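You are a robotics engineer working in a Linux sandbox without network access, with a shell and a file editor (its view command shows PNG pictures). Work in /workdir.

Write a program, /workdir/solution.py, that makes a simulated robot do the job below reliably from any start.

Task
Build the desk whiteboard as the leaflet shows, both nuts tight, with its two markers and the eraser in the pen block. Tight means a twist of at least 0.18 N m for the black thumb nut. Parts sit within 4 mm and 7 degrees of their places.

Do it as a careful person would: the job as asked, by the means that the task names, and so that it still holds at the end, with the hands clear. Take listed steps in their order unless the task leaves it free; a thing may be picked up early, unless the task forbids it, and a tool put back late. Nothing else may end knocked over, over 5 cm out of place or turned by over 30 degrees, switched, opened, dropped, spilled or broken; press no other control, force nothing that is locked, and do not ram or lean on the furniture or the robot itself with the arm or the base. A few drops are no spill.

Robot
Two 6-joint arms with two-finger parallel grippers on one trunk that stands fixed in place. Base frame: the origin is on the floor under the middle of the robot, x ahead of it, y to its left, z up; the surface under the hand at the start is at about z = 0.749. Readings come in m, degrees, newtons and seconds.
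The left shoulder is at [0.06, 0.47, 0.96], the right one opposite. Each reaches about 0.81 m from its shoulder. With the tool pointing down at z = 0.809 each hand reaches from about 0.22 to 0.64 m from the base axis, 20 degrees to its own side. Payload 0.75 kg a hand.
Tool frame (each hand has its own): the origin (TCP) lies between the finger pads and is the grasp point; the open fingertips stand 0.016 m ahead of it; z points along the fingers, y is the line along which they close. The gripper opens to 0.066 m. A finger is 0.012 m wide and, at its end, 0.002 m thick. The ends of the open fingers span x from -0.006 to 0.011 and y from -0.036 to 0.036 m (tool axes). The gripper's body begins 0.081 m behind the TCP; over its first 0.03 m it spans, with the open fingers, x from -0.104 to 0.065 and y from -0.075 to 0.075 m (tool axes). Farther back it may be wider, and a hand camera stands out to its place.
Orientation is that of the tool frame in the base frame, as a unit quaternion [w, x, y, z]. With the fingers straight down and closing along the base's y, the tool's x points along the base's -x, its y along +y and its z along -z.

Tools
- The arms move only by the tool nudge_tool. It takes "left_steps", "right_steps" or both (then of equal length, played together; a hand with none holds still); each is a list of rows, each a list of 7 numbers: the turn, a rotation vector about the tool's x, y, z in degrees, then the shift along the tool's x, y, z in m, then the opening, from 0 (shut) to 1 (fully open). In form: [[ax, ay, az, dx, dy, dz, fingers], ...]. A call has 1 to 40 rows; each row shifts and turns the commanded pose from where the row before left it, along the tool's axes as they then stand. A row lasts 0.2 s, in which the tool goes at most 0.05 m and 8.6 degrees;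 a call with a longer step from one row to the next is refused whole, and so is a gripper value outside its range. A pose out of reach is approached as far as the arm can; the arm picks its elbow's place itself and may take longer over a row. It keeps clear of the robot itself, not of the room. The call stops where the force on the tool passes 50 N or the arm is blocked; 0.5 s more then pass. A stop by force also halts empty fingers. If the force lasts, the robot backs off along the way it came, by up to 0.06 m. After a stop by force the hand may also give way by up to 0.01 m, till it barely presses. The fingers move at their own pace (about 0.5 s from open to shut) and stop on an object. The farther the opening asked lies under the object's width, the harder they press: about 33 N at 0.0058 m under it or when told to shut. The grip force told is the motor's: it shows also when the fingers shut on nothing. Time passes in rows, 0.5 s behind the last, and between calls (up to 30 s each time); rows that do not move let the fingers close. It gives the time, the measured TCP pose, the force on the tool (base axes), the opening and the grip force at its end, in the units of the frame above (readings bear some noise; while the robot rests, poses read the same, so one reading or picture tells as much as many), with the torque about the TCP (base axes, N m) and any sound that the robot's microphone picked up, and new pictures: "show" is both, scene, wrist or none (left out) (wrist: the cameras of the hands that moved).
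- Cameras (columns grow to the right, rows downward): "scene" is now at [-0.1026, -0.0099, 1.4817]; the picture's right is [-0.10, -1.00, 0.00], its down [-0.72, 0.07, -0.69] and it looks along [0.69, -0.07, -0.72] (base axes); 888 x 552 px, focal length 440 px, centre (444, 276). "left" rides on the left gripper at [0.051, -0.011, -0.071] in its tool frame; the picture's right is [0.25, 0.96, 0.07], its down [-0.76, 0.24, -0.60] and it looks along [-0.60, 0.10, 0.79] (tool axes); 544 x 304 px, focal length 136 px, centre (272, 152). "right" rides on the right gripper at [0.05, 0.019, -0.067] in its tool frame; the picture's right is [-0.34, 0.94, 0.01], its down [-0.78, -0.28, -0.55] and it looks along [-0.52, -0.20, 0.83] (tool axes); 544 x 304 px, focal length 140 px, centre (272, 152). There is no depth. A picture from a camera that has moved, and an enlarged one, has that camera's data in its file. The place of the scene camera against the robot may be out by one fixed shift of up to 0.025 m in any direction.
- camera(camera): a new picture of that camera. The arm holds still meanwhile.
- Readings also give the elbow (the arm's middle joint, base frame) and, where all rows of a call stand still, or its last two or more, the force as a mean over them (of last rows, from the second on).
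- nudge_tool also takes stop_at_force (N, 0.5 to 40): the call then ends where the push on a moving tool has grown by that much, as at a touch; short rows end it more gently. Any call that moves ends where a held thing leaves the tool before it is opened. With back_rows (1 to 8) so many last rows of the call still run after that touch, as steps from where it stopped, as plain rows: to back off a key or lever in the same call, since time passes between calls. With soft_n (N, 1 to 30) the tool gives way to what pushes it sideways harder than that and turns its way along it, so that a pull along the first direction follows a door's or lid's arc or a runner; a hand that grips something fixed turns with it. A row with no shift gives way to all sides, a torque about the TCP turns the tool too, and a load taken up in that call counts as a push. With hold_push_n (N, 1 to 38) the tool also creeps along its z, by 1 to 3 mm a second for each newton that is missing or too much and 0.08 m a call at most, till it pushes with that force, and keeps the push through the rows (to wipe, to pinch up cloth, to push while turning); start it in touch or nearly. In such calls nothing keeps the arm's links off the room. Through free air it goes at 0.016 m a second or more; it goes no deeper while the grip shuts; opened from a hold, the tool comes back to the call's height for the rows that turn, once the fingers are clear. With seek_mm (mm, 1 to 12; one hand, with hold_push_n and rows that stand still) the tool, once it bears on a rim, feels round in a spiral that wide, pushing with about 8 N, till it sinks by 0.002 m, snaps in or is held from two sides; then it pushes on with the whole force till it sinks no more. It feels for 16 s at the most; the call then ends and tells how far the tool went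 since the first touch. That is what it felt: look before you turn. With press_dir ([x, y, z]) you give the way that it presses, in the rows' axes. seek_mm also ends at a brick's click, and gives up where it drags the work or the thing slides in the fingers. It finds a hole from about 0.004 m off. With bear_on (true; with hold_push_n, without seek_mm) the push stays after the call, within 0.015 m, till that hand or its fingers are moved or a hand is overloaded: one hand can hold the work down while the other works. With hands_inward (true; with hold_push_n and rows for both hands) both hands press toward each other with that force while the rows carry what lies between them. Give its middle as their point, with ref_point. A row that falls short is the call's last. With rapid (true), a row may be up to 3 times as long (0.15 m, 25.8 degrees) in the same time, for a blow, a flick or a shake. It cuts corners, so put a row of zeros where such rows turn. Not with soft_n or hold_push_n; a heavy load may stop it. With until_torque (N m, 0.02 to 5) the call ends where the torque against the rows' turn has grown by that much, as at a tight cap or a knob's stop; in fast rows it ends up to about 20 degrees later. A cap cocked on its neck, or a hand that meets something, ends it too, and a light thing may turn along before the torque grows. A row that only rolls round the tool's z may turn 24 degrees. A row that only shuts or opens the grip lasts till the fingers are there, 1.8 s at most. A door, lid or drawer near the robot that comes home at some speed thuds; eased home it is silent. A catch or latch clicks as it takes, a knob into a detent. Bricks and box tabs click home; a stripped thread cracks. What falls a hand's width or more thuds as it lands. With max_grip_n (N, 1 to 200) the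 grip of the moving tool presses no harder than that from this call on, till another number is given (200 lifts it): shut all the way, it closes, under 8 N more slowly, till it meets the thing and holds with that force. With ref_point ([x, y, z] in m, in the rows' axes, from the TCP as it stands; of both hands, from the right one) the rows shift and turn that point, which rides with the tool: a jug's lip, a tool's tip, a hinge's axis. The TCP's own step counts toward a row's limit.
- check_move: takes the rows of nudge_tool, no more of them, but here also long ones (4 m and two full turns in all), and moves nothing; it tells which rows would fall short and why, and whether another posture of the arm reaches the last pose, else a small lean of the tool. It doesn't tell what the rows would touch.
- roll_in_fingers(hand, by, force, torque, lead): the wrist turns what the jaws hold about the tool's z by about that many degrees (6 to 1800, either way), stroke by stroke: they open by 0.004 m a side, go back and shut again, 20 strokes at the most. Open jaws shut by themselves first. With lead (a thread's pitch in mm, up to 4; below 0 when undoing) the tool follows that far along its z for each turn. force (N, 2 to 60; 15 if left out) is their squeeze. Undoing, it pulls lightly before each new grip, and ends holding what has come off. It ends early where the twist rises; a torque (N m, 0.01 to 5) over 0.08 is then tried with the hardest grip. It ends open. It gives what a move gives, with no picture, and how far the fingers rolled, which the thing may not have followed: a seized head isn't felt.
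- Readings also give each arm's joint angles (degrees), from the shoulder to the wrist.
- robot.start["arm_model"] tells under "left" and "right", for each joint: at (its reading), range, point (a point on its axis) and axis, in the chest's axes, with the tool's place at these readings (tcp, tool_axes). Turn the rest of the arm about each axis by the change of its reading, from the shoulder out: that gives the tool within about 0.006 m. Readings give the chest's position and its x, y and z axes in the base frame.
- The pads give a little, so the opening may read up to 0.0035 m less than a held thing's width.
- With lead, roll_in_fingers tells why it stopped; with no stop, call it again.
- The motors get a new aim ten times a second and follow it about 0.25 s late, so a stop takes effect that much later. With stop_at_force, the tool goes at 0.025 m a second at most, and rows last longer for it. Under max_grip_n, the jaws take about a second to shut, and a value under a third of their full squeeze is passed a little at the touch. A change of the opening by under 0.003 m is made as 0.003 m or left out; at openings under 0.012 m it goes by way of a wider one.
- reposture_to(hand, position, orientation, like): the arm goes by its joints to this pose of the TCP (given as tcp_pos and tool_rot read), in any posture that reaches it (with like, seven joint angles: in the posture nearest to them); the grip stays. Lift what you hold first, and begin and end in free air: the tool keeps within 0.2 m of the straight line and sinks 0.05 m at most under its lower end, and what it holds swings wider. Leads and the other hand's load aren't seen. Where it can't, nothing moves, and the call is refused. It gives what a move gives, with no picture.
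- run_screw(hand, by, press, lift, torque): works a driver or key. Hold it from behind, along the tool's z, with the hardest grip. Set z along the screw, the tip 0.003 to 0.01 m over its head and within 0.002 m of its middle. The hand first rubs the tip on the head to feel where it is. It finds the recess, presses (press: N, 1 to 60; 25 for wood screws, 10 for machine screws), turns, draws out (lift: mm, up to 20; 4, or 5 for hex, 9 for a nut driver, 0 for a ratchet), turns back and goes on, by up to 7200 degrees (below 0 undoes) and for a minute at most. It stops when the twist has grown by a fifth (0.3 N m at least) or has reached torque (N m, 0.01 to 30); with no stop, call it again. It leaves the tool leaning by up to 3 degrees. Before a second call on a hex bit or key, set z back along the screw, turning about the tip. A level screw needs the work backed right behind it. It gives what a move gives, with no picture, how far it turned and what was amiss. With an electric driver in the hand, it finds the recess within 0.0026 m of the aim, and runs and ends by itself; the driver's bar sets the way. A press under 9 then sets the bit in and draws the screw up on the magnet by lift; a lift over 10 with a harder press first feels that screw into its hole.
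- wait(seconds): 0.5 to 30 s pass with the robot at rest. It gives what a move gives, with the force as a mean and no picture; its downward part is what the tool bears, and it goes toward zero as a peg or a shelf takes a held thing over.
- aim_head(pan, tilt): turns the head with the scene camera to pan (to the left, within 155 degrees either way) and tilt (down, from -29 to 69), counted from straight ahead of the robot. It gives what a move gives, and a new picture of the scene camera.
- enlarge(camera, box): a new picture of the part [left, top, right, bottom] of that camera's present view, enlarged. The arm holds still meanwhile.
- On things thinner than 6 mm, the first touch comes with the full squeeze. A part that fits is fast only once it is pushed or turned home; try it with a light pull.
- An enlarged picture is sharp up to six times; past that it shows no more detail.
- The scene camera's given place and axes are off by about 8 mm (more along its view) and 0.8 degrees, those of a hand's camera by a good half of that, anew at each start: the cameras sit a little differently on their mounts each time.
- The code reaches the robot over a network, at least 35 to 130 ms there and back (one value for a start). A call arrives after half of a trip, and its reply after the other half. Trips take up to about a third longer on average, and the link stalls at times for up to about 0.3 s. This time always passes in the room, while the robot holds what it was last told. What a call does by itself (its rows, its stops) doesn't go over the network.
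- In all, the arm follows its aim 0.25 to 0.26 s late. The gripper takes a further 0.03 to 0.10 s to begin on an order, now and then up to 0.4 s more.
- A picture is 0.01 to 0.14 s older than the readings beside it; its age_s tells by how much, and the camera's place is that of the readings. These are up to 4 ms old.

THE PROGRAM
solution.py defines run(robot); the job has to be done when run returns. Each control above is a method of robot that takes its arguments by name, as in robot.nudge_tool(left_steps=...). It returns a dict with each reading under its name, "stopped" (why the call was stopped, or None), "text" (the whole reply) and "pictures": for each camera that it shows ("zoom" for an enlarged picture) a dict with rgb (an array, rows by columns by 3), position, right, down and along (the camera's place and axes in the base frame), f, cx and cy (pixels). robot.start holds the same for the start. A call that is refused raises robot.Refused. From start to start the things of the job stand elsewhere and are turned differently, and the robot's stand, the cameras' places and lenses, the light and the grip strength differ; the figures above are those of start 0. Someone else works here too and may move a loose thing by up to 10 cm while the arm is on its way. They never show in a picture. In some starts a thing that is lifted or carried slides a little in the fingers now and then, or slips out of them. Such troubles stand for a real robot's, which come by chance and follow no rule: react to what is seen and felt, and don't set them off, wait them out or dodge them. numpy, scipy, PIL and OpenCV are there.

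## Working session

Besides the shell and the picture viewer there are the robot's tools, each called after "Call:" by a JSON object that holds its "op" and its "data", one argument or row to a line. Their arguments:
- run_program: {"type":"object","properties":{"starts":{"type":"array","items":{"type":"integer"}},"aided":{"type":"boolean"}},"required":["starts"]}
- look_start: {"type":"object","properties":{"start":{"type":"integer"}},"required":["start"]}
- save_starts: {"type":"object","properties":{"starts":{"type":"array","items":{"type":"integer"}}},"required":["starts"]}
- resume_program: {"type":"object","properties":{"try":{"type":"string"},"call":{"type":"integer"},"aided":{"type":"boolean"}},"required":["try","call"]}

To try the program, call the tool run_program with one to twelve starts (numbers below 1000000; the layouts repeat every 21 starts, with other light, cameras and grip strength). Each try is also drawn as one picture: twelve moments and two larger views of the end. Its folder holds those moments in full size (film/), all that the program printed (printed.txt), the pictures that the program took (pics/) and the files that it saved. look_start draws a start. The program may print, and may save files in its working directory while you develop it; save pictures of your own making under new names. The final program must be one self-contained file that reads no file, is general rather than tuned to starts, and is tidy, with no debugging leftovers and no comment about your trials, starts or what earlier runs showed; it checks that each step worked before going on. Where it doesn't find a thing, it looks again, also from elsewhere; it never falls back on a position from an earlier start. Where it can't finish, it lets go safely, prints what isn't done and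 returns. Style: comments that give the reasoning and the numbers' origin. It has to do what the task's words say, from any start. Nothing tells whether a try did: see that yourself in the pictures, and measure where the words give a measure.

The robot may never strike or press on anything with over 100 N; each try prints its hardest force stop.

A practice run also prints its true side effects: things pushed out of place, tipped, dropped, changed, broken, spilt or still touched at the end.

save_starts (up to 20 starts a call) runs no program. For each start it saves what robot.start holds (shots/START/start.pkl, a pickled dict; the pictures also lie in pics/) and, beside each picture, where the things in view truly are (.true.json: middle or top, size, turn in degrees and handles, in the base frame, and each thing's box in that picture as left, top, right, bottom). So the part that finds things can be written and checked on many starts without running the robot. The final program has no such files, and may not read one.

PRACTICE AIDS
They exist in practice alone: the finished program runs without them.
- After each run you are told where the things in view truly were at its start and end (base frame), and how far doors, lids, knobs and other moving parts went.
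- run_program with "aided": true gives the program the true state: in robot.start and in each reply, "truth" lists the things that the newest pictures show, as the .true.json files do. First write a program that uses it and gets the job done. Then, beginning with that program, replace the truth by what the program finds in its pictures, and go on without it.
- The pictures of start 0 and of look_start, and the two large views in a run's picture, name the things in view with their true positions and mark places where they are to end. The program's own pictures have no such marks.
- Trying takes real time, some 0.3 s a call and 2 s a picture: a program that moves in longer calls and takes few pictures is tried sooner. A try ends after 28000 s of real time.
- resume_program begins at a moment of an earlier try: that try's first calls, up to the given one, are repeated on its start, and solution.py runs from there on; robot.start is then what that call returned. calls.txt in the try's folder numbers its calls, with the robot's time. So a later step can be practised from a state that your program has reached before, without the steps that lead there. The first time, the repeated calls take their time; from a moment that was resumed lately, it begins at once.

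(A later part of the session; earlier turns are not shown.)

```bash
cd /workdir && ls && ls runs | tail -30 && ls data && du -sh runs data && df -h /workdir | tail -1
```

```text
all.sh
data
exp
lg.sh
pics
runs
shots
show.py
solution.py
src
start0
v
x.sh
016_start1
016_start16
016_start5
016_start8
017_start8
018_start1
019_start1
020_start8
021_start8
022_start8
023_start42
023_start43
023_start44
023_start45
023_start46
023_start47
023_start48
023_start49
023_start50
023_start51
024_start52
024_start53
024_start54
024_start55
024_start56
024_start57
024_start58
024_start59
024_start60
024_start61
cases
sights_016_start1.pkl
sights_016_start16.pkl
sights_016_start5.pkl
sights_016_start8.pkl
1.3G	runs
626M	data
/dev/vda        252G  3.6G   78G   5% /
```

```bash
cd /workdir && wc -l src/*.py exp/*.py && ls runs/023_start42 runs/023_start42/pics | head -80
```

```text
   242 src/a_geometry.py
   224 src/b_fitting.py
   120 src/c_kit.py
   237 src/d_kinematics.py
   195 src/e_arm.py
   289 src/f_cell.py
   207 src/g_plan.py
   126 src/h_jobs.py
   242 src/i_work.py
    24 src/kin0.py
    19 src/plot.py
    12 exp/an.py
    68 exp/base.py
    24 exp/cal1.py
    33 exp/cal2.py
    21 exp/cal3.py
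    34 exp/cal4.py
    13 exp/cal5.py
    14 exp/cal6.py
    10 exp/cases.py
    46 exp/dev.py
    85 exp/devrun.py
    34 exp/e1.py
     5 exp/e10.py
     6 exp/e11.py
    14 exp/e12.py
     6 exp/e13.py
    42 exp/e2.py
    21 exp/e3.py
    15 exp/e4.py
    44 exp/e5.py
    32 exp/e6.py
    29 exp/e7.py
     2 exp/e8.py
    50 exp/e9.py
    48 exp/fitdim.py
    16 exp/hand.py
    14 exp/ideal.py
    61 exp/kitp.py
    36 exp/lag.py
    26 exp/lag2.py
    19 exp/lag3.py
     6 exp/lag4.py
    29 exp/lag5.py
    42 exp/mock.py
    15 exp/opt1.py
    15 exp/opt2.py
    10 exp/p1.py
    31 exp/playback.py
     4 exp/sub.py
    24 exp/tq.py
  2981 total
runs/023_start42:
calls.txt
film
film.png
fit
log.pkl
out.txt
pics
printed.txt
solution.py
state_cal_76.pkl

runs/023_start42/pics:
000_left.json
000_left.png
000_right.json
000_right.png
000_scene.json
000_scene.png
006_scene.json
006_scene.png
007_zoom.json
007_zoom.png
008_zoom.json
008_zoom.png
009_zoom.json
009_zoom.png
012_left.json
012_left.png
013_zoom.json
013_zoom.png
016_left.json
016_left.png
017_zoom.json
017_zoom.png
019_left.json
019_left.png
020_zoom.json
020_zoom.png
023_left.json
023_left.png
024_zoom.json
024_zoom.png
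029_left.json
029_left.png
030_zoom.json
030_zoom.png
032_left.json
032_left.png
033_zoom.json
033_zoom.png
036_left.json
036_left.png
037_zoom.json
037_zoom.png
039_left.json
039_left.png
040_zoom.json
040_zoom.png
045_left.json
045_left.png
046_zoom.json
046_zoom.png
049_left.json
049_left.png
050_zoom.json
050_zoom.png
054_right.json
054_right.png
055_zoom.json
055_zoom.png
058_right.json
058_right.png
059_zoom.json
059_zoom.png
062_right.json
062_right.png
063_zoom.json
063_zoom.png
065_right.json
```

```bash
cd /workdir && mkdir -p data/col && for d in runs/023_* runs/024_*; do n=${d##*start}; mkdir -p data/col/$n; cp -r $d/pics $d/log.pkl $d/out.txt $d/state_cal_* data/col/$n/ ; done; du -sh data/col; for d in data/col/*; do echo "$d: $(grep -c CRASH $d/out.txt) $(tail -2 $d/out.txt | tr '\n' ' ' | cut -c1-220)"; done
```

```text
474M	data/col
data/col/42: 0 [75 t104 w146 c17]   fit sight sup 0.78 660 [ 0.53  2.39  0.01 -0.42 -0.24 -0.31] [76 t108 w150 c17] foot vs truth [-1.82 -9.19 -1.2   0.    0.   -0.53] 0.9926986877289334 zero [ 1.34  0.44  0.11 -7.22  1.53 -2.91] sd [0
data/col/43: 0 [75 t98 w126 c17]   fit sight sup 0.79 631 [ 0.08 -0.42  0.39  0.01  0.13 -0.03] [76 t102 w129 c17] foot vs truth [ 3.44 -6.15  0.73  0.    0.   -0.9 ] 0.938200257550441 zero [-0.63  0.33 -0.66 -0.54  1.84 -0.13] sd [0.7
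data/col/44: 0 [75 t107 w140 c17]   fit sight sup 0.72 505 [-0.62 -0.09  0.6   0.2   0.08  0.14] [76 t112 w144 c17] foot vs truth [7.96 3.02 1.63 0.   0.   0.67] 0.9562965702409969 zero [ 1.34  0.17 -0.8  -2.5  -2.36  0.76] sd [1.   0.
data/col/45: 0 [75 t99 w129 c16]   fit sight sup 0.68 418 [-0.49 -0.72  0.25  0.16 -0.26  0.02] [76 t104 w133 c16] foot vs truth [ 3.34 -3.65 -1.41  0.    0.   -0.21] 0.9930110112528013 zero [-0.11  0.17  0.36 -1.08 -0.92 -1.25] sd [1.
data/col/46: 0 [71 t110 w147 c17]   fit sight sup 0.78 661 [ 0.24 -0.48 -0.69  0.12 -0.19  0.14] [72 t115 w151 c17] foot vs truth [1.13 7.71 0.04 0.   0.   1.1 ] 0.9232397887890826 zero [ 0.43 -0.06 -0.31  2.1  -2.6  -0.73] sd [1.34 1.
data/col/47: 0 [73 t100 w139 c18]   fit sight sup 0.78 712 [-0.56  0.26  0.1  -0.14 -0.1  -0.09] [74 t104 w142 c18] foot vs truth [1.87 1.19 0.16 0.   0.   0.59] 0.9918382832292523 zero [ 1.48 -0.03  0.12 -3.87 -1.49 -3.3 ] sd [0.76 0.
data/col/48: 0 [77 t106 w139 c16]   fit sight sup 0.74 445 [ 0.14 -0.27 -0.57 -0.03 -0.05 -0.  ] [78 t112 w144 c17] foot vs truth [-1.74  0.05  0.01  0.    0.    0.21] 0.9867253935029112 zero [ 0.49 -0.02  0.03 -0.89 -0.07 -1.13] sd [1
data/col/49: 0 [74 t116 w136 c17]   fit sight sup 0.68 539 [ 0.19 -0.29  0.13  0.09  0.34 -0.06] [75 t122 w139 c17] foot vs truth [ 4.47 -1.86  1.37  0.    0.   -0.6 ] 0.9544651532757724 zero [-1.22 -0.38 -0.    3.25 -0.07 -0.95] sd [1
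data/col/50: 0 [74 t115 w143 c18]   fit sight sup 0.76 597 [-0.34  0.55  0.25  0.07 -0.19 -0.09] [75 t120 w148 c18] foot vs truth [ 0.8  -1.77 -0.13  0.    0.   -0.1 ] 0.9972762948217865 zero [-0.4   0.05  0.04  0.2   0.24  0.56] sd [0
data/col/51: 0 [73 t91 w123 c16]   fit sight sup 0.74 627 [-0.08 -1.08 -0.8   0.09  0.01 -0.04] [74 t94 w126 c16] foot vs truth [-3.77  1.83  0.75  0.    0.   -0.04] 0.9905020117742671 zero [-0.22 -0.04 -0.29  0.99  1.65  1.52] sd [0.6
data/col/52: 0 [75 t107 w122 c16]   fit sight sup 0.74 717 [ 0.08 -0.76  0.17 -0.17  0.04  0.  ] [76 t113 w125 c16] foot vs truth [-1.54 -0.12 -0.45  0.    0.   -0.02] 0.9454150001716471 zero [ 0.06  0.03 -0.2  -0.12  0.87 -2.5 ] sd [1
data/col/53: 0 [74 t112 w123 c17]   fit sight sup 0.73 481 [-0.02 -0.64 -0.68  0.04 -0.24  0.08] [75 t118 w127 c17] foot vs truth [ 2.2  -1.55  0.88  0.    0.    0.24] 0.9877613448291326 zero [ 0.57 -0.01 -0.01 -1.95 -0.4  -2.17] sd [0
data/col/54: 0 [73 t88 w109 c15]   fit sight sup 0.83 790 [-0.32  0.31  0.41 -0.13  0.03 -0.05] [74 t91 w111 c15] foot vs truth [-6.66  0.69 -0.78  0.    0.    0.  ] 0.9456974225270889 zero [-0.32 -0.07  0.26  1.23  1.43 -2.71] sd [0.7
data/col/55: 0 [75 t100 w124 c15]   fit sight sup 0.74 489 [-0.45 -0.92 -1.58  0.33 -0.15  0.18] [76 t104 w127 c15] foot vs truth [-9.21  0.86  0.29  0.    0.   -0.21] 0.9902353791577364 zero [-0.76 -0.51  0.69  2.88  1.87  0.36] sd [0
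data/col/56: 0 [71 t104 w113 c17]   fit sight sup 0.67 574 [0.34 0.17 0.99 0.24 0.15 0.02] [72 t108 w116 c17] foot vs truth [ 4.74  3.75 -0.44  0.    0.   -0.16] 0.9542384545422894 zero [-0.89 -0.31  0.07  3.59 -1.47 -0.25] sd [0.84 0.
data/col/57: 0 [75 t94 w111 c17]   fit sight sup 0.72 708 [ 0.11 -0.3   0.1  -0.15 -0.1   0.03] [76 t97 w113 c17] foot vs truth [1.31 3.33 0.59 0.   0.   0.01] 0.9533383614459231 zero [ 2.   -0.16  0.09 -4.33 -2.07  0.99] sd [0.87 0.8 
data/col/58: 0 [75 t101 w117 c17]   fit sight sup 0.80 668 [-0.31 -0.14 -1.02 -0.16 -0.1  -0.02] [76 t107 w121 c17] foot vs truth [ 0.51 -0.39 -0.7   0.    0.    0.34] 0.9475095993177054 zero [ 0.1   0.25 -0.01 -0.49 -0.07 -2.01] sd [1
data/col/59: 0 [73 t98 w117 c16]   fit sight sup 0.66 539 [ 0.1  -0.29  0.66 -0.3  -0.03 -0.09] [74 t103 w121 c16] foot vs truth [5.21 7.42 0.69 0.   0.   0.54] 0.9448049523841098 zero [-0.45 -0.34  0.15  3.24 -2.63 -4.9 ] sd [0.98 0.9
data/col/60: 0 [73 t96 w122 c16]   fit sight sup 0.74 485 [ 0.16 -0.43  0.05  0.17  0.01  0.14] [74 t102 w126 c16] foot vs truth [ 0.31 -2.83  0.48  0.    0.   -0.28] 0.9707590972254712 zero [-0.6   0.02 -0.27  0.47  1.55 -5.  ] sd [1.
data/col/61: 0 [73 t108 w121 c16]   fit sight sup 0.79 527 [-0.95  0.22  0.11 -0.26 -0.23  0.08] [74 t112 w124 c16] foot vs truth [-0.22  2.56 -1.39  0.    0.    0.34] 0.9824180025031933 zero [ 2.47  0.54  0.01 -6.61 -1.15  0.12] sd [0
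```

```bash
cd /workdir && cat src/a_geometry.py src/b_fitting.py src/c_kit.py
```

```text
import itertools
import math

import cv2
import numpy as np
from scipy.spatial.transform import Rotation

cv2.setNumThreads(1)

# ----------------------------------------------------------------------------
# Geometry. Lengths are in mm and angles in radians, except at the robot's
# interface. A pose is a 4x4 matrix; a twist is (shift, rotation vector) in
# world axes, about the origin of the pose that it is applied to.
# ----------------------------------------------------------------------------
DEG = math.pi / 180
EX, EY, EZ = np.eye(3)


def rx(a):
    c, s = math.cos(a), math.sin(a)
    return np.array([[1.0, 0, 0], [0, c, -s], [0, s, c]])


def ry(a):
    c, s = math.cos(a), math.sin(a)
    return np.array([[c, 0, s], [0, 1.0, 0], [-s, 0, c]])


def rz(a):
    c, s = math.cos(a), math.sin(a)
    return np.array([[c, -s, 0], [s, c, 0], [0, 0, 1.0]])


def rotation(v):
    return cv2.Rodrigues(np.asarray(v, float))[0]


def rotation_vector(R):
    return Rotation.from_matrix(R).as_rotvec()


def unit(v):
    return v / (np.linalg.norm(v, axis=-1, keepdims=True) + 1e-12)


def norm(v):
    return float(np.linalg.norm(v))


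def pose(p=(0, 0, 0), R=None):
    T = np.eye(4)
    T[:3, 3] = p
    if R is not None:
        T[:3, :3] = R
    return T


def poses(p, R):
    T = np.zeros(R.shape[:-2] + (4, 4))
    T[..., :3, :3], T[..., :3, 3], T[..., 3, 3] = R, p, 1
    return T


def inverse(T):
    return np.linalg.inv(T)


def apply(T, points):
    return np.asarray(points) @ T[:3, :3].T + T[:3, 3]


def shifted(T, by):
    return poses(T[..., :3, 3] + by, T[..., :3, :3])


def back(T, by=42.0):
    """A tool pose drawn back along the fingers; after 42 mm their tips clear any of the parts."""
    return shifted(T, -by * T[..., :3, 2])


def up(T, by):
    return shifted(T, by * EZ)


def twisted(T, twist):
    return pose(T[:3, 3] + twist[:3], rotation(twist[3:]) @ T[:3, :3])


def twist_between(A, B):
    turn = rotation_vector(B[..., :3, :3] @ np.swapaxes(A[..., :3, :3], -1, -2))
    return np.concatenate([B[..., :3, 3] - A[..., :3, 3], turn], -1)


def turned_about(T, point, R):
    return pose(point + R @ (T[:3, 3] - point), R @ T[:3, :3])


def heading(T):
    return math.atan2(T[1, 0] - T[0, 1], T[0, 0] + T[1, 1])


def spread(mm, degrees):
    """Covariance of a twist from standard deviations (one for all axes, or three)."""
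    return np.diag(np.r_[np.ones(3) * mm, np.ones(3) * degrees * DEG] ** 2 + 1e-12)


def doubt_about(body, T, cov):
    """A covariance that is given in the frame T, as one of the body's twist."""
    R = T[:3, :3]
    A = np.block([[R, np.cross(R.T, body.T[:3, 3] - T[:3, 3]).T], [0 * R, R]])
    return A @ cov @ A.T


class Shape:
    """A thing as the cameras see it (short edge pieces) and as it takes up room (boxes, rods)."""

    PIECE = 1.5

    def __init__(self, scale=1.0):
        self.scale = scale
        self.pieces, self.boxes, self.rods = [], [], []

    def _add(self, points, along, reach, radius=0.0, sides=(EZ * 0, EZ * 0)):
        # A piece: middle, direction, half length, radius of its rounding, the two faces
        # that the rounding joins, its number of siblings and a lot for thinning them out.
        n = len(points)
        lot = (0.618 * np.arange(n) + 0.1) % 1
        s = self.scale
        self.pieces.append(np.column_stack([
            points * s, np.broadcast_to(along, (n, 3)), np.broadcast_to(reach, n) * s,
            np.full(n, radius * s), np.tile(np.r_[sides], (n, 1)), np.full(n, n), lot]))

    def edge(self, a, b, radius=0.0, sides=(EZ * 0, EZ * 0)):
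        a, b = np.array(a, float), np.array(b, float)
        length = norm(b - a)
        n = max(1, int(length / self.PIECE - 0.5))
        t = (np.arange(n) + 1) / (n + 1)
        for r in ((radius, -radius) if radius else (0.0,)):
            self._add(a + t[:, None] * (b - a), (b - a) / length,
                      np.minimum(t, 1 - t) * length * 0.8, r, sides)

    def ring(self, x, y, z, radius):
        n = max(12, int(2 * math.pi * radius / self.PIECE))
        a = 2 * math.pi * np.arange(n) / n
        out = np.column_stack([np.cos(a), np.sin(a), 0 * a])
        self._add(radius * out + (x, y, z), np.cross(EZ, out), 0.2 * radius)

    def outline(self, corners, z):
        for a, b in zip(corners, corners[1:] + corners[:1]):
            self.edge((*a, z), (*b, z))

    def opening(self, x, y, z, wide, long):
        self.outline([(x + i * wide / 2, y + j * long / 2) for i, j in ((-1, -1), (1, -1), (1, 1), (-1, 1))], z)

    def prism(self, corners, z0, z1):
        self.outline(corners, z0)
        self.outline(corners, z1)
        for c in corners:
            self.edge((*c, z0), (*c, z1))

    def solid(self, x, y, z0, z1, wide, long, radius=0.0):
        self.boxes.append(np.array([x, y, (z0 + z1) / 2, wide / 2, long / 2, (z1 - z0) / 2, radius]) * self.scale)

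    def box(self, x, y, z0, z1, wide, long, radius=0.0):
        self.solid(x, y, z0, z1, wide, long, radius)
        middle = np.array([x, y, (z0 + z1) / 2])
        half = np.diag([wide / 2 - radius, long / 2 - radius, (z1 - z0) / 2 - radius])
        for k, i, j in itertools.product(range(3), (-1, 1), (-1, 1)):
            u, v = i * half[(k + 1) % 3], j * half[(k + 2) % 3]
            self.edge(middle + u + v - half[k], middle + u + v + half[k], radius, (unit(u), unit(v)))

    def rod(self, x, y, z0, z1, radius, rings=(0, 1)):
        self.rods.append(np.array([x, y, z0, z1, radius]) * self.scale)
        self.edge((x, y, z0), (x, y, z1), radius)
        for k in rings:
            self.ring(x, y, (z0, z1)[k], radius)

    def done(self):
        self.pieces = np.vstack(self.pieces) if self.pieces else np.zeros((0, 16))
        self.boxes = np.array(self.boxes).reshape(-1, 7)
        self.rods = np.array(self.rods).reshape(-1, 5)
        x, y, z0, z1, r = self.rods.T
        # Every solid as a box (middle, half sizes), for the coarser questions of room.
        self.hulls = np.vstack([self.boxes[:, :6], np.column_stack([x, y, (z0 + z1) / 2, r, r, (z1 - z0) / 2])])
        self.low = (self.hulls[:, :3] - self.hulls[:, 3:]).min(0)
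        self.high = (self.hulls[:, :3] + self.hulls[:, 3:]).max(0)
        self.middle = (self.low + self.high) / 2
        self.corners = np.array(list(itertools.product(*zip(self.low, self.high))))
        return self

    def hides(self, eye, points, margin):
        """Which points (own frame) lie behind this shape from eye; margin grows the solids."""
        ray = points - eye
        ray[np.abs(ray) < 1e-9] = 1e-9

        def through(middle, half, ray):
            a, b = (middle - half - eye) / ray, (middle + half - eye) / ray
            return np.maximum(np.minimum(a, b).max(1), 0), np.minimum(np.maximum(a, b).min(1), 1)

        near = np.flatnonzero(np.less(*through(self.middle, self.high - self.middle + 1 + abs(margin), ray)))
        hidden = np.zeros(len(points), bool)
        if not len(near):
            return hidden
        ray = ray[near]
        for box in self.boxes:
            if (np.abs(eye - box[:3]) > box[3:6] + 8).any():     # a camera's own housing hides nothing from it
                hidden[near] |= np.less(*through(box[:3], box[3:6] + margin - 0.33 * box[6], ray))
        for x, y, z0, z1, r in self.rods:
            enter, leave = through(np.array([x, y, (z0 + z1) / 2]), np.array([r, r, (z1 - z0) / 2]) + margin, ray)
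            o = eye[:2] - (x, y)
            a, b = (ray[:, :2] ** 2).sum(1), ray[:, :2] @ o
            root = np.sqrt(np.maximum(b * b - a * (o @ o - (r + margin) ** 2), 0))
            hidden[near] |= np.maximum(enter, (-b - root) / a) < np.minimum(leave, (-b + root) / a)
        return hidden


class Body:
    """Something with a pose, possibly carried by another body. Cameras are bodies without a shape."""

    def __init__(self, name, shape=None, T=None, parent=None, margin=-0.06):
        self.name, self.shape, self.parent, self.margin = name, shape, parent, margin
        self.local = np.eye(4) if T is None else T

    @property
    def T(self):
        return self.local if self.parent is None else self.parent.T @ self.local

    @T.setter
    def T(self, T):
        self.local = T if self.parent is None else inverse(self.parent.T) @ T

    @property
    def middle(self):
        return apply(self.T, self.shape.middle)

    def attach(self, parent):
        T = self.T
        self.parent = parent
        self.T = T

    def chain(self):
        return [self] + (self.parent.chain() if self.parent else [])


# ----------------------------------------------------------------------------
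# Fitting shapes to pictures. The read poses of hands and cameras are off by
# millimetres and degrees, so all that has to be exact is measured by laying
# the parts' edges on the edges in (enlarged) pictures.
# ----------------------------------------------------------------------------
RANDOM = np.random.default_rng(0)
STRAY = 0.4        # the odds that an edge piece does not show, against those of a perfect match


def camera_pose(data):
    u, _, v = np.linalg.svd(np.column_stack([data["right"], data["down"], data["along"]]))
    return pose(1000 * np.array(data["position"]), u @ v)


class Lens:
    def __init__(self, data, camera):
        self.camera = camera
        self.f = data["f"]
        self.centre = np.array([data["cx"], data["cy"]]) - 0.5     # pixel middles lie at halves
        self.size = np.array(data["rgb"].shape[1::-1])

    def project(self, points):
        q = apply(inverse(self.camera.T), points)
        return self.centre + self.f * q[..., :2] / np.maximum(q[..., 2:], 1e-3), q[..., 2]

    def shows(self, points, border=0):
        uv, depth = self.project(points)
        return (depth > 10) & (uv > border).all(-1) & (uv < self.size - 1 - border).all(-1)

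    def rays(self, uv):
        q = (np.asarray(uv, float) - self.centre) / self.f
        return np.concatenate([q, np.ones_like(q[..., :1])], -1) @ self.camera.T[:3, :3].T

    def on_level(self, uv, z):
        eye, ray = self.camera.T[:3, 3], self.rays(uv)
        return eye + ray * (z - eye[2]) / np.minimum(ray[..., 2:], -1e-3)


class Camera(Body):
    def __init__(self, name, data, T, parent):
        super().__init__(name, None, T, parent)
        self.lens = Lens(data, self)


class Picture(Lens):
    def __init__(self, data, camera):
        super().__init__(data, camera)
        self.rgb = np.ascontiguousarray(data["rgb"], np.float32)
        self.smooth = cv2.GaussianBlur(self.rgb, (0, 0), 0.7)
        # Most of a picture is plain, so the median slope measures its grain.
        slope = np.linalg.norm(self.smooth[::3, 2:] - self.smooth[::3, :-2], axis=2)
        self.grain = float(np.median(slope)) + 0.5

    def sample(self, uv, image=None):
        flat = np.asarray(uv, np.float32).reshape(-1, uv.shape[-2], 2)
        out = cv2.remap(self.smooth if image is None else image, flat, None, cv2.INTER_LINEAR,
                        borderMode=cv2.BORDER_REPLICATE)
        return out.reshape(uv.shape[:-1] + out.shape[2:])


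def unhidden(eye, points, bodies):
    clear = np.ones(len(points), bool)
    for body in bodies:
        back = inverse(body.T)
        left = np.flatnonzero(clear)
        clear[left] = ~body.shape.hides(apply(back, eye), apply(back, points[left]), body.margin)
    return clear


def edge_pieces(picture, body, others, spacing=9.0):
    """The pieces of a body's edges that a picture should show: point, direction, half length, weight."""
    T, eye = body.T, picture.camera.T[:3, 3]
    P = body.shape.pieces
    view = P[:, :3] - apply(inverse(T), eye)
    far = np.linalg.norm(view, axis=1)
    across = np.cross(P[:, 3:6], view / far[:, None])
    slant = np.linalg.norm(across, axis=1)
    # Long edges are thinned more: the short ones alone fix a part along its length.
    keep = P[:, 15] < Shape.PIECE * slant * picture.f / far / (spacing * np.clip(P[:, 14] / 25, 0.4, 1.6))
    # A rounded edge shows where the line of sight grazes it, between its two faces.
    out = unit(across) * P[:, 7:8]
    keep &= ((out * P[:, 8:11]).sum(1) >= 0) & ((out * P[:, 11:14]).sum(1) >= 0) & (slant > 0.12)
    points = apply(T, P[:, :3] + out)
    keep &= picture.shows(points, 4)
    chosen = np.flatnonzero(keep)
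    chosen = chosen[unhidden(eye, points[chosen], [body] + [b for b in others if b is not body])]
    P = P[chosen]
    return points[chosen], P[:, 3:6] @ T[:3, :3].T, P[:, 6], 1 / np.sqrt(1 + P[:, 14] / 60)


class Probes:
    """For each edge piece in a picture: the picture's edges that lie across from it."""

    CANDIDATES = 7

    def __init__(self, picture, body, others, free, spacing):
        self.picture, self.body = picture, body
        self.points, along, half, self.weight = edge_pieces(picture, body, others, spacing)
        C = picture.camera.T
        self.uv, depth = picture.project(self.points)
        ahead = picture.project(self.points + 0.1 * along)[0] - self.uv
        self.half = np.minimum(half * np.linalg.norm(ahead, axis=1) / 0.1, 7.0)
        self.tangent = unit(ahead)
        self.normal = self.tangent @ np.array([[0.0, 1.0], [-1.0, 0.0]])
        tilt = ((self.uv - picture.centre) * self.normal).sum(1) / picture.f
        pull = (np.column_stack([self.normal, -tilt]) * (picture.f / depth)[:, None]) @ C[:3, :3].T
        self.jacobian = np.zeros((len(pull), 6 * len(free)))
        for k, node in enumerate(free):
            sign = (node in body.chain()) - (node in picture.camera.chain())
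            lever = self.points - node.T[:3, 3]
            self.jacobian[:, 6 * k:6 * k + 6] = sign * np.hstack([pull, np.cross(lever, pull)])

    def search(self, reach):
        reach = int(min(max(reach, 4), 70)) + 4
        steps = np.arange(-reach - 1, reach + 2.0)
        taps = np.linspace(-1, 1, 7)[:, None, None] * (self.half[:, None] * self.tangent)
        uv = (self.uv + taps)[:, :, None] + steps[:, None] * self.normal[:, None]
        profile = self.picture.sample(uv).mean(0)
        slope = np.linalg.norm(profile[:, 2:] - profile[:, :-2], axis=2)
        before, here, after = slope[:, 2:-4], slope[:, 3:-3], slope[:, 4:-2]
        # Edges of things are sharp and shadows soft: only what stands out of its surroundings counts.
        sharp = (here - 0.8 * np.minimum(slope[:, :-6], slope[:, 6:])) / self.picture.grain
        sharp = np.where((here > before) & (here >= after), sharp, 0) ** 2
        trust = sharp / (sharp + 2.5 * (4 / (1 + self.half))[:, None])
        offset = steps[4:-4] + 0.5 * (before - after) / np.minimum(before + after - 2 * here, -1e-6)
        best = np.argsort(-trust * np.exp(-0.7 * (steps[4:-4] / reach) ** 2), axis=1)[:, :self.CANDIDATES]
        self.offsets = np.clip(np.take_along_axis(offset, best, 1), -reach, reach)
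        self.trust = np.take_along_axis(trust, best, 1)

    def agreement(self, blur=0.9):
        return (self.trust * np.exp(-0.5 * (self.offsets / blur) ** 2)).max(1)


def best_twists(probes, mean, cov, tries):
    """The twists that lay most edge pieces on edges: annealed soft matching from several guesses."""
    J, weight, offsets, trust = (np.concatenate([getattr(p, name) for p in probes]).astype(np.float32)
                                 for name in ("jacobian", "weight", "offsets", "trust"))
    information, root = np.linalg.inv(cov), np.linalg.cholesky(cov)
    wander = np.sqrt(((J @ cov) * J).sum(1)).astype(np.float32)
    fine = np.full(len(J), 0.8, np.float32)

    def matches(moves, blur):
        return trust.T * np.exp(-0.5 * np.minimum(((offsets.T - moves[:, None]) / blur) ** 2, 40))

    def settled(x, blurs):
        for blur in blurs:
            like = matches(x.astype(np.float32) @ J.T, blur)
            total = like.sum(1) + 1e-9
            aim = (like * offsets.T).sum(1) / total
            grip = (weight * total / (total + STRAY) / blur ** 2).astype(float)
            H = (J.T * grip[:, None, :]) @ J + information
            x = np.linalg.solve(H, ((grip * aim) @ J + information @ mean)[..., None])[..., 0]
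        score = np.log1p(matches(x.astype(np.float32) @ J.T, fine).max(1) / STRAY) @ weight
        score = score - 0.5 * (((x - mean) @ information) * (x - mean)).sum(1)
        return score.max(), x[score.argmax()], H[score.argmax()]

    def most_promising(guesses, blur, count):
        table = np.log1p(matches(np.arange(-80, 81, dtype=np.float32)[:, None], blur).max(1) / STRAY)
        few = np.arange(0, len(J), 1 + len(J) // 700)
        cells = np.clip(np.rint(guesses @ J[few].T).astype(int) + 80, 0, 160)
        return guesses[np.argsort(-(table[cells, few] @ weight[few]))[:count]]

    best = settled(np.zeros((1, len(mean))), [fine * k for k in (1.9, 1.25, 1)])
    for again in range(4 if tries > 1 else 0):
        guesses = mean + RANDOM.normal(size=((10 if again else 100) * tries, len(mean))) @ root.T
        if again:
            # Several bodies are seldom all guessed right at once: keep some as they are, and try the others anew.
            kept = np.repeat(RANDOM.random((len(guesses), len(mean) // 6)) < 0.5, 6, axis=1)
            guesses = np.where(kept, best[1], guesses)[~kept.all(1)]
        coarse = np.clip((0.3, 0.15, 0.08, 0.15)[again] * wander, 1.2, 9)
        blurs = [np.maximum(coarse * k, 0.9) for k in (1.3, 1, 1, 0.7, 0.7, 0.5, 0.35, 0.25, 0.15)] + [fine] * 2
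        best = max(best, settled(most_promising(guesses, coarse, tries), blurs), key=lambda found: found[0])
    globals().get("SCORES", []).append(best[0])  #DEV
    return best[1], np.linalg.inv(best[2])


class Fit:
    """Moves the bodies in priors ({body: covariance}) till the shapes of seen match the pictures."""

    def __init__(self, pictures, seen, others, priors, tries=12, rounds=3, spacing=9.0):
        self.free = list(priors)
        begin = [node.local.copy() for node in self.free]
        cov = np.zeros((6 * len(priors), 6 * len(priors)))
        for k, node in enumerate(self.free):
            cov[6 * k:6 * k + 6, 6 * k:6 * k + 6] = priors[node]
        self.cov = cov
        pairs = [(p, b) for p in pictures for b in seen
                 if not priors or set(priors) & (set(b.chain()) ^ set(p.camera.chain()))]
        for n in range(rounds + 1):
            probes = [Probes(p, b, others, self.free, spacing) for p, b in pairs]
            self.probes = [p for p in probes if len(p.uv)]
            wander = [np.sqrt(((p.jacobian @ cov) * p.jacobian).sum(1)).max() for p in self.probes]
            # While the first guess is far off, its linear picture of the matter is too: search twice.
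            wide = tries > 1 and (n == 0 or n == 1 and rounds > 2 and max(wander, default=0) > 10)
            for p, w in zip(self.probes, wander):
                p.search(2.5 * w / (1 + 2 * n) if wide else 4)
            if n == rounds or not self.probes or not self.free:
                break
            mean = np.concatenate([twist_between(node.T, (node.parent.T if node.parent else np.eye(4)) @ T)
                                   for node, T in zip(self.free, begin)])
            if wide and n:
                x, self.cov = best_twists(self.probes, 0 * mean, cov / 9, tries)
            else:
                x, self.cov = best_twists(self.probes, mean, cov, tries if wide else 1)
            for k, node in sorted(enumerate(self.free), key=lambda item: -len(item[1].chain())):
                node.T = twisted(node.T, x[6 * k:6 * k + 6])

    def support(self, body=None, camera=None):
        """The share of the edge pieces that lie on an edge, and their number."""
        probes = [p for p in self.probes if body in (None, p.body) and camera in (None, p.picture.camera)]
        if not probes:
            return 0.0, 0
        weight = np.concatenate([p.weight for p in probes])
        return float(np.concatenate([p.agreement() for p in probes]) @ weight / weight.sum()), len(weight)

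    def merit(self, body=None):
        """How many more of the edge pieces lie on an edge than would by chance."""
        return float(sum((p.agreement() - 0.35) @ p.weight for p in self.probes if body in (None, p.body)))

    def covariance(self, node):
        k = 6 * self.free.index(node)
        return self.cov[k:k + 6, k:k + 6]


# ----------------------------------------------------------------------------
# The kit, measured from enlarged pictures. All parts share one scale, a few
# percent off these figures, which is measured anew on the board. Each part's
# frame lies as in the finished whiteboard: origin in the middle of its
# underside, x away from the robot, y to the left, z up. The foot's frame, with
# z = 0 on the framing board, is the one that places are given in.
# ----------------------------------------------------------------------------
PLATE, SOCKET_TOP, FRAME_X, POST_Y, STUD_Y = 16.0, 42.0, 35.0, 120.0, 123.0
POST_BODY, POST_LENGTH, SPAN = 195.4, 218.4, 232.4
RAIL, CORK, PANEL, BAR = 14.0, 35.0, 105.0, 12.0
PIN_X, PIN_Y, PIN_TOP = -36.0, 88.0, 34.0
BLOCK, PEG, BOARD = 28.0, 9.0, 9.0
HOLE_YS, POCKET_Y = (56.0, 16.0), -39.3
POST_TOP = PLATE + POST_BODY
SIDES = (1, -1)


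def foot_shape(shape):
    shape.box(0, 0, 0, PLATE, 130, 300, 3.7)
    for side in SIDES:
        shape.box(FRAME_X, side * POST_Y, PLATE, SOCKET_TOP, 29, 29)
        shape.opening(FRAME_X, side * POST_Y, SOCKET_TOP, 21.5, 21.5)
        shape.rod(PIN_X, side * PIN_Y, PLATE, PIN_TOP - 1.6, 4)


def board_shape(shape):
    shape.box(-60, 0, -BOARD, 0, 320, 760, 1.7)
    for x in (40, -40):                                 # holders of the posts
        shape.box(x, 350, 0, 26, 31.3, 31.3)
        shape.opening(x, 350, 26, 22, 22)
    for x in (-120, -185):                              # holders of the markers
        shape.box(x, 350, 0, 28, 30, 30)
        shape.ring(x, 350, 28, 7.9)
    for x in (10, -130):                                # bearers under the rails and the bar
        shape.box(x, 240, 0, 10, 9.6, 140)
    for x, y, side in itertools.product((20, -140), (-270, -335), SIDES):
        shape.box(x, y + side * 8.5, 0, 13.5, 24, 10)   # slots of the cork and the panel
    shape.box(-188, -170, 0, 14, 23.5, 83.5)            # holder of the sign


def post_shape(shape):
    # The groove faces -y. It is 7 wide and opens to 10.2 at the top.
    def section(half):
        return [(9, -9), (9, 9), (-9, 9), (-9, -9), (-half, -9), (-half, -3), (half, -3), (half, -9)]

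    shape.outline(section(5.1), POST_BODY)
    shape.outline(section(3.5), 0)
    for x, y in section(3.5):
        shape.edge((x, y, 0), (x, y, POST_BODY - 2))
    shape.solid(0, 3, 0, POST_BODY, 18, 12)
    for side in SIDES:
        shape.solid(side * 6.25, -6, 0, POST_BODY - 1, 5.5, 6)
    shape.rod(0, STUD_Y - POST_Y, POST_BODY, POST_LENGTH - 1.2, 3, rings=(0,))
    shape.ring(0, STUD_Y - POST_Y, POST_LENGTH, 2)


def rail_shape(shape):
    shape.box(0, 0, 0, RAIL, RAIL, 220.8)
    for side in SIDES:
        shape.box(0, side * (SPAN + 220.8) / 4, 0, RAIL, 5.9, (SPAN - 220.8) / 2)


def cork_shape(shape):
    shape.box(0, 0, 0, CORK, 6, SPAN)


def panel_shape(shape):
    shape.box(0, 0, 0, PANEL, 6, SPAN)


def bar_shape(shape):
    shape.box(0, 0, 0, BAR, 20, 272)
    for y, side, z in itertools.product((30, STUD_Y), SIDES, (0, BAR)):
        shape.ring(0, side * y, z, 4.5)


def sign_shape(shape):
    shape.box(0, 0, PEG, 36, 12.3, 90.2, 1.6)
    for side in SIDES:
        shape.rod(0, side * 30, 0, PEG, 3, rings=(0,))


def nut_shape(shape):
    shape.rod(0, 0, 3, 15, 13)
    shape.rod(0, 0, 0, 3, 8, rings=(0,))
    for z in (0, 15):
        shape.ring(0, 0, z, 3.25)


def block_shape(shape):
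    shape.box(0, 0, 0, BLOCK, 36, 200)
    for side, z in itertools.product(SIDES, (0, BLOCK)):
        shape.ring(0, side * PIN_Y, z, 4.7)
    for y in HOLE_YS:
        shape.ring(0, y, BLOCK, 7.1)
    shape.opening(0, POCKET_Y, BLOCK, 30.4, 63)


def marker_shape(shape):
    shape.rod(0, 0, 0, 68, 6.45, rings=(0,))
    shape.rod(0, 0, 68, 112, 6.9)


def eraser_shape(shape):
    shape.box(0, 0, 7, 32, 25.6, 59.6, 1.9)
    shape.box(0, 0, 0, 7, 25.4, 58.6)


def made(recipe, scale):
    shape = Shape(scale)
    recipe(shape)
    return shape.done()


class Part(Body):
    def __init__(self, name, recipe, scale, parent=None):
        super().__init__(name, made(recipe, scale), None, parent)
        self.recipe, self.found, self.built, self.sways = recipe, False, False, False
```

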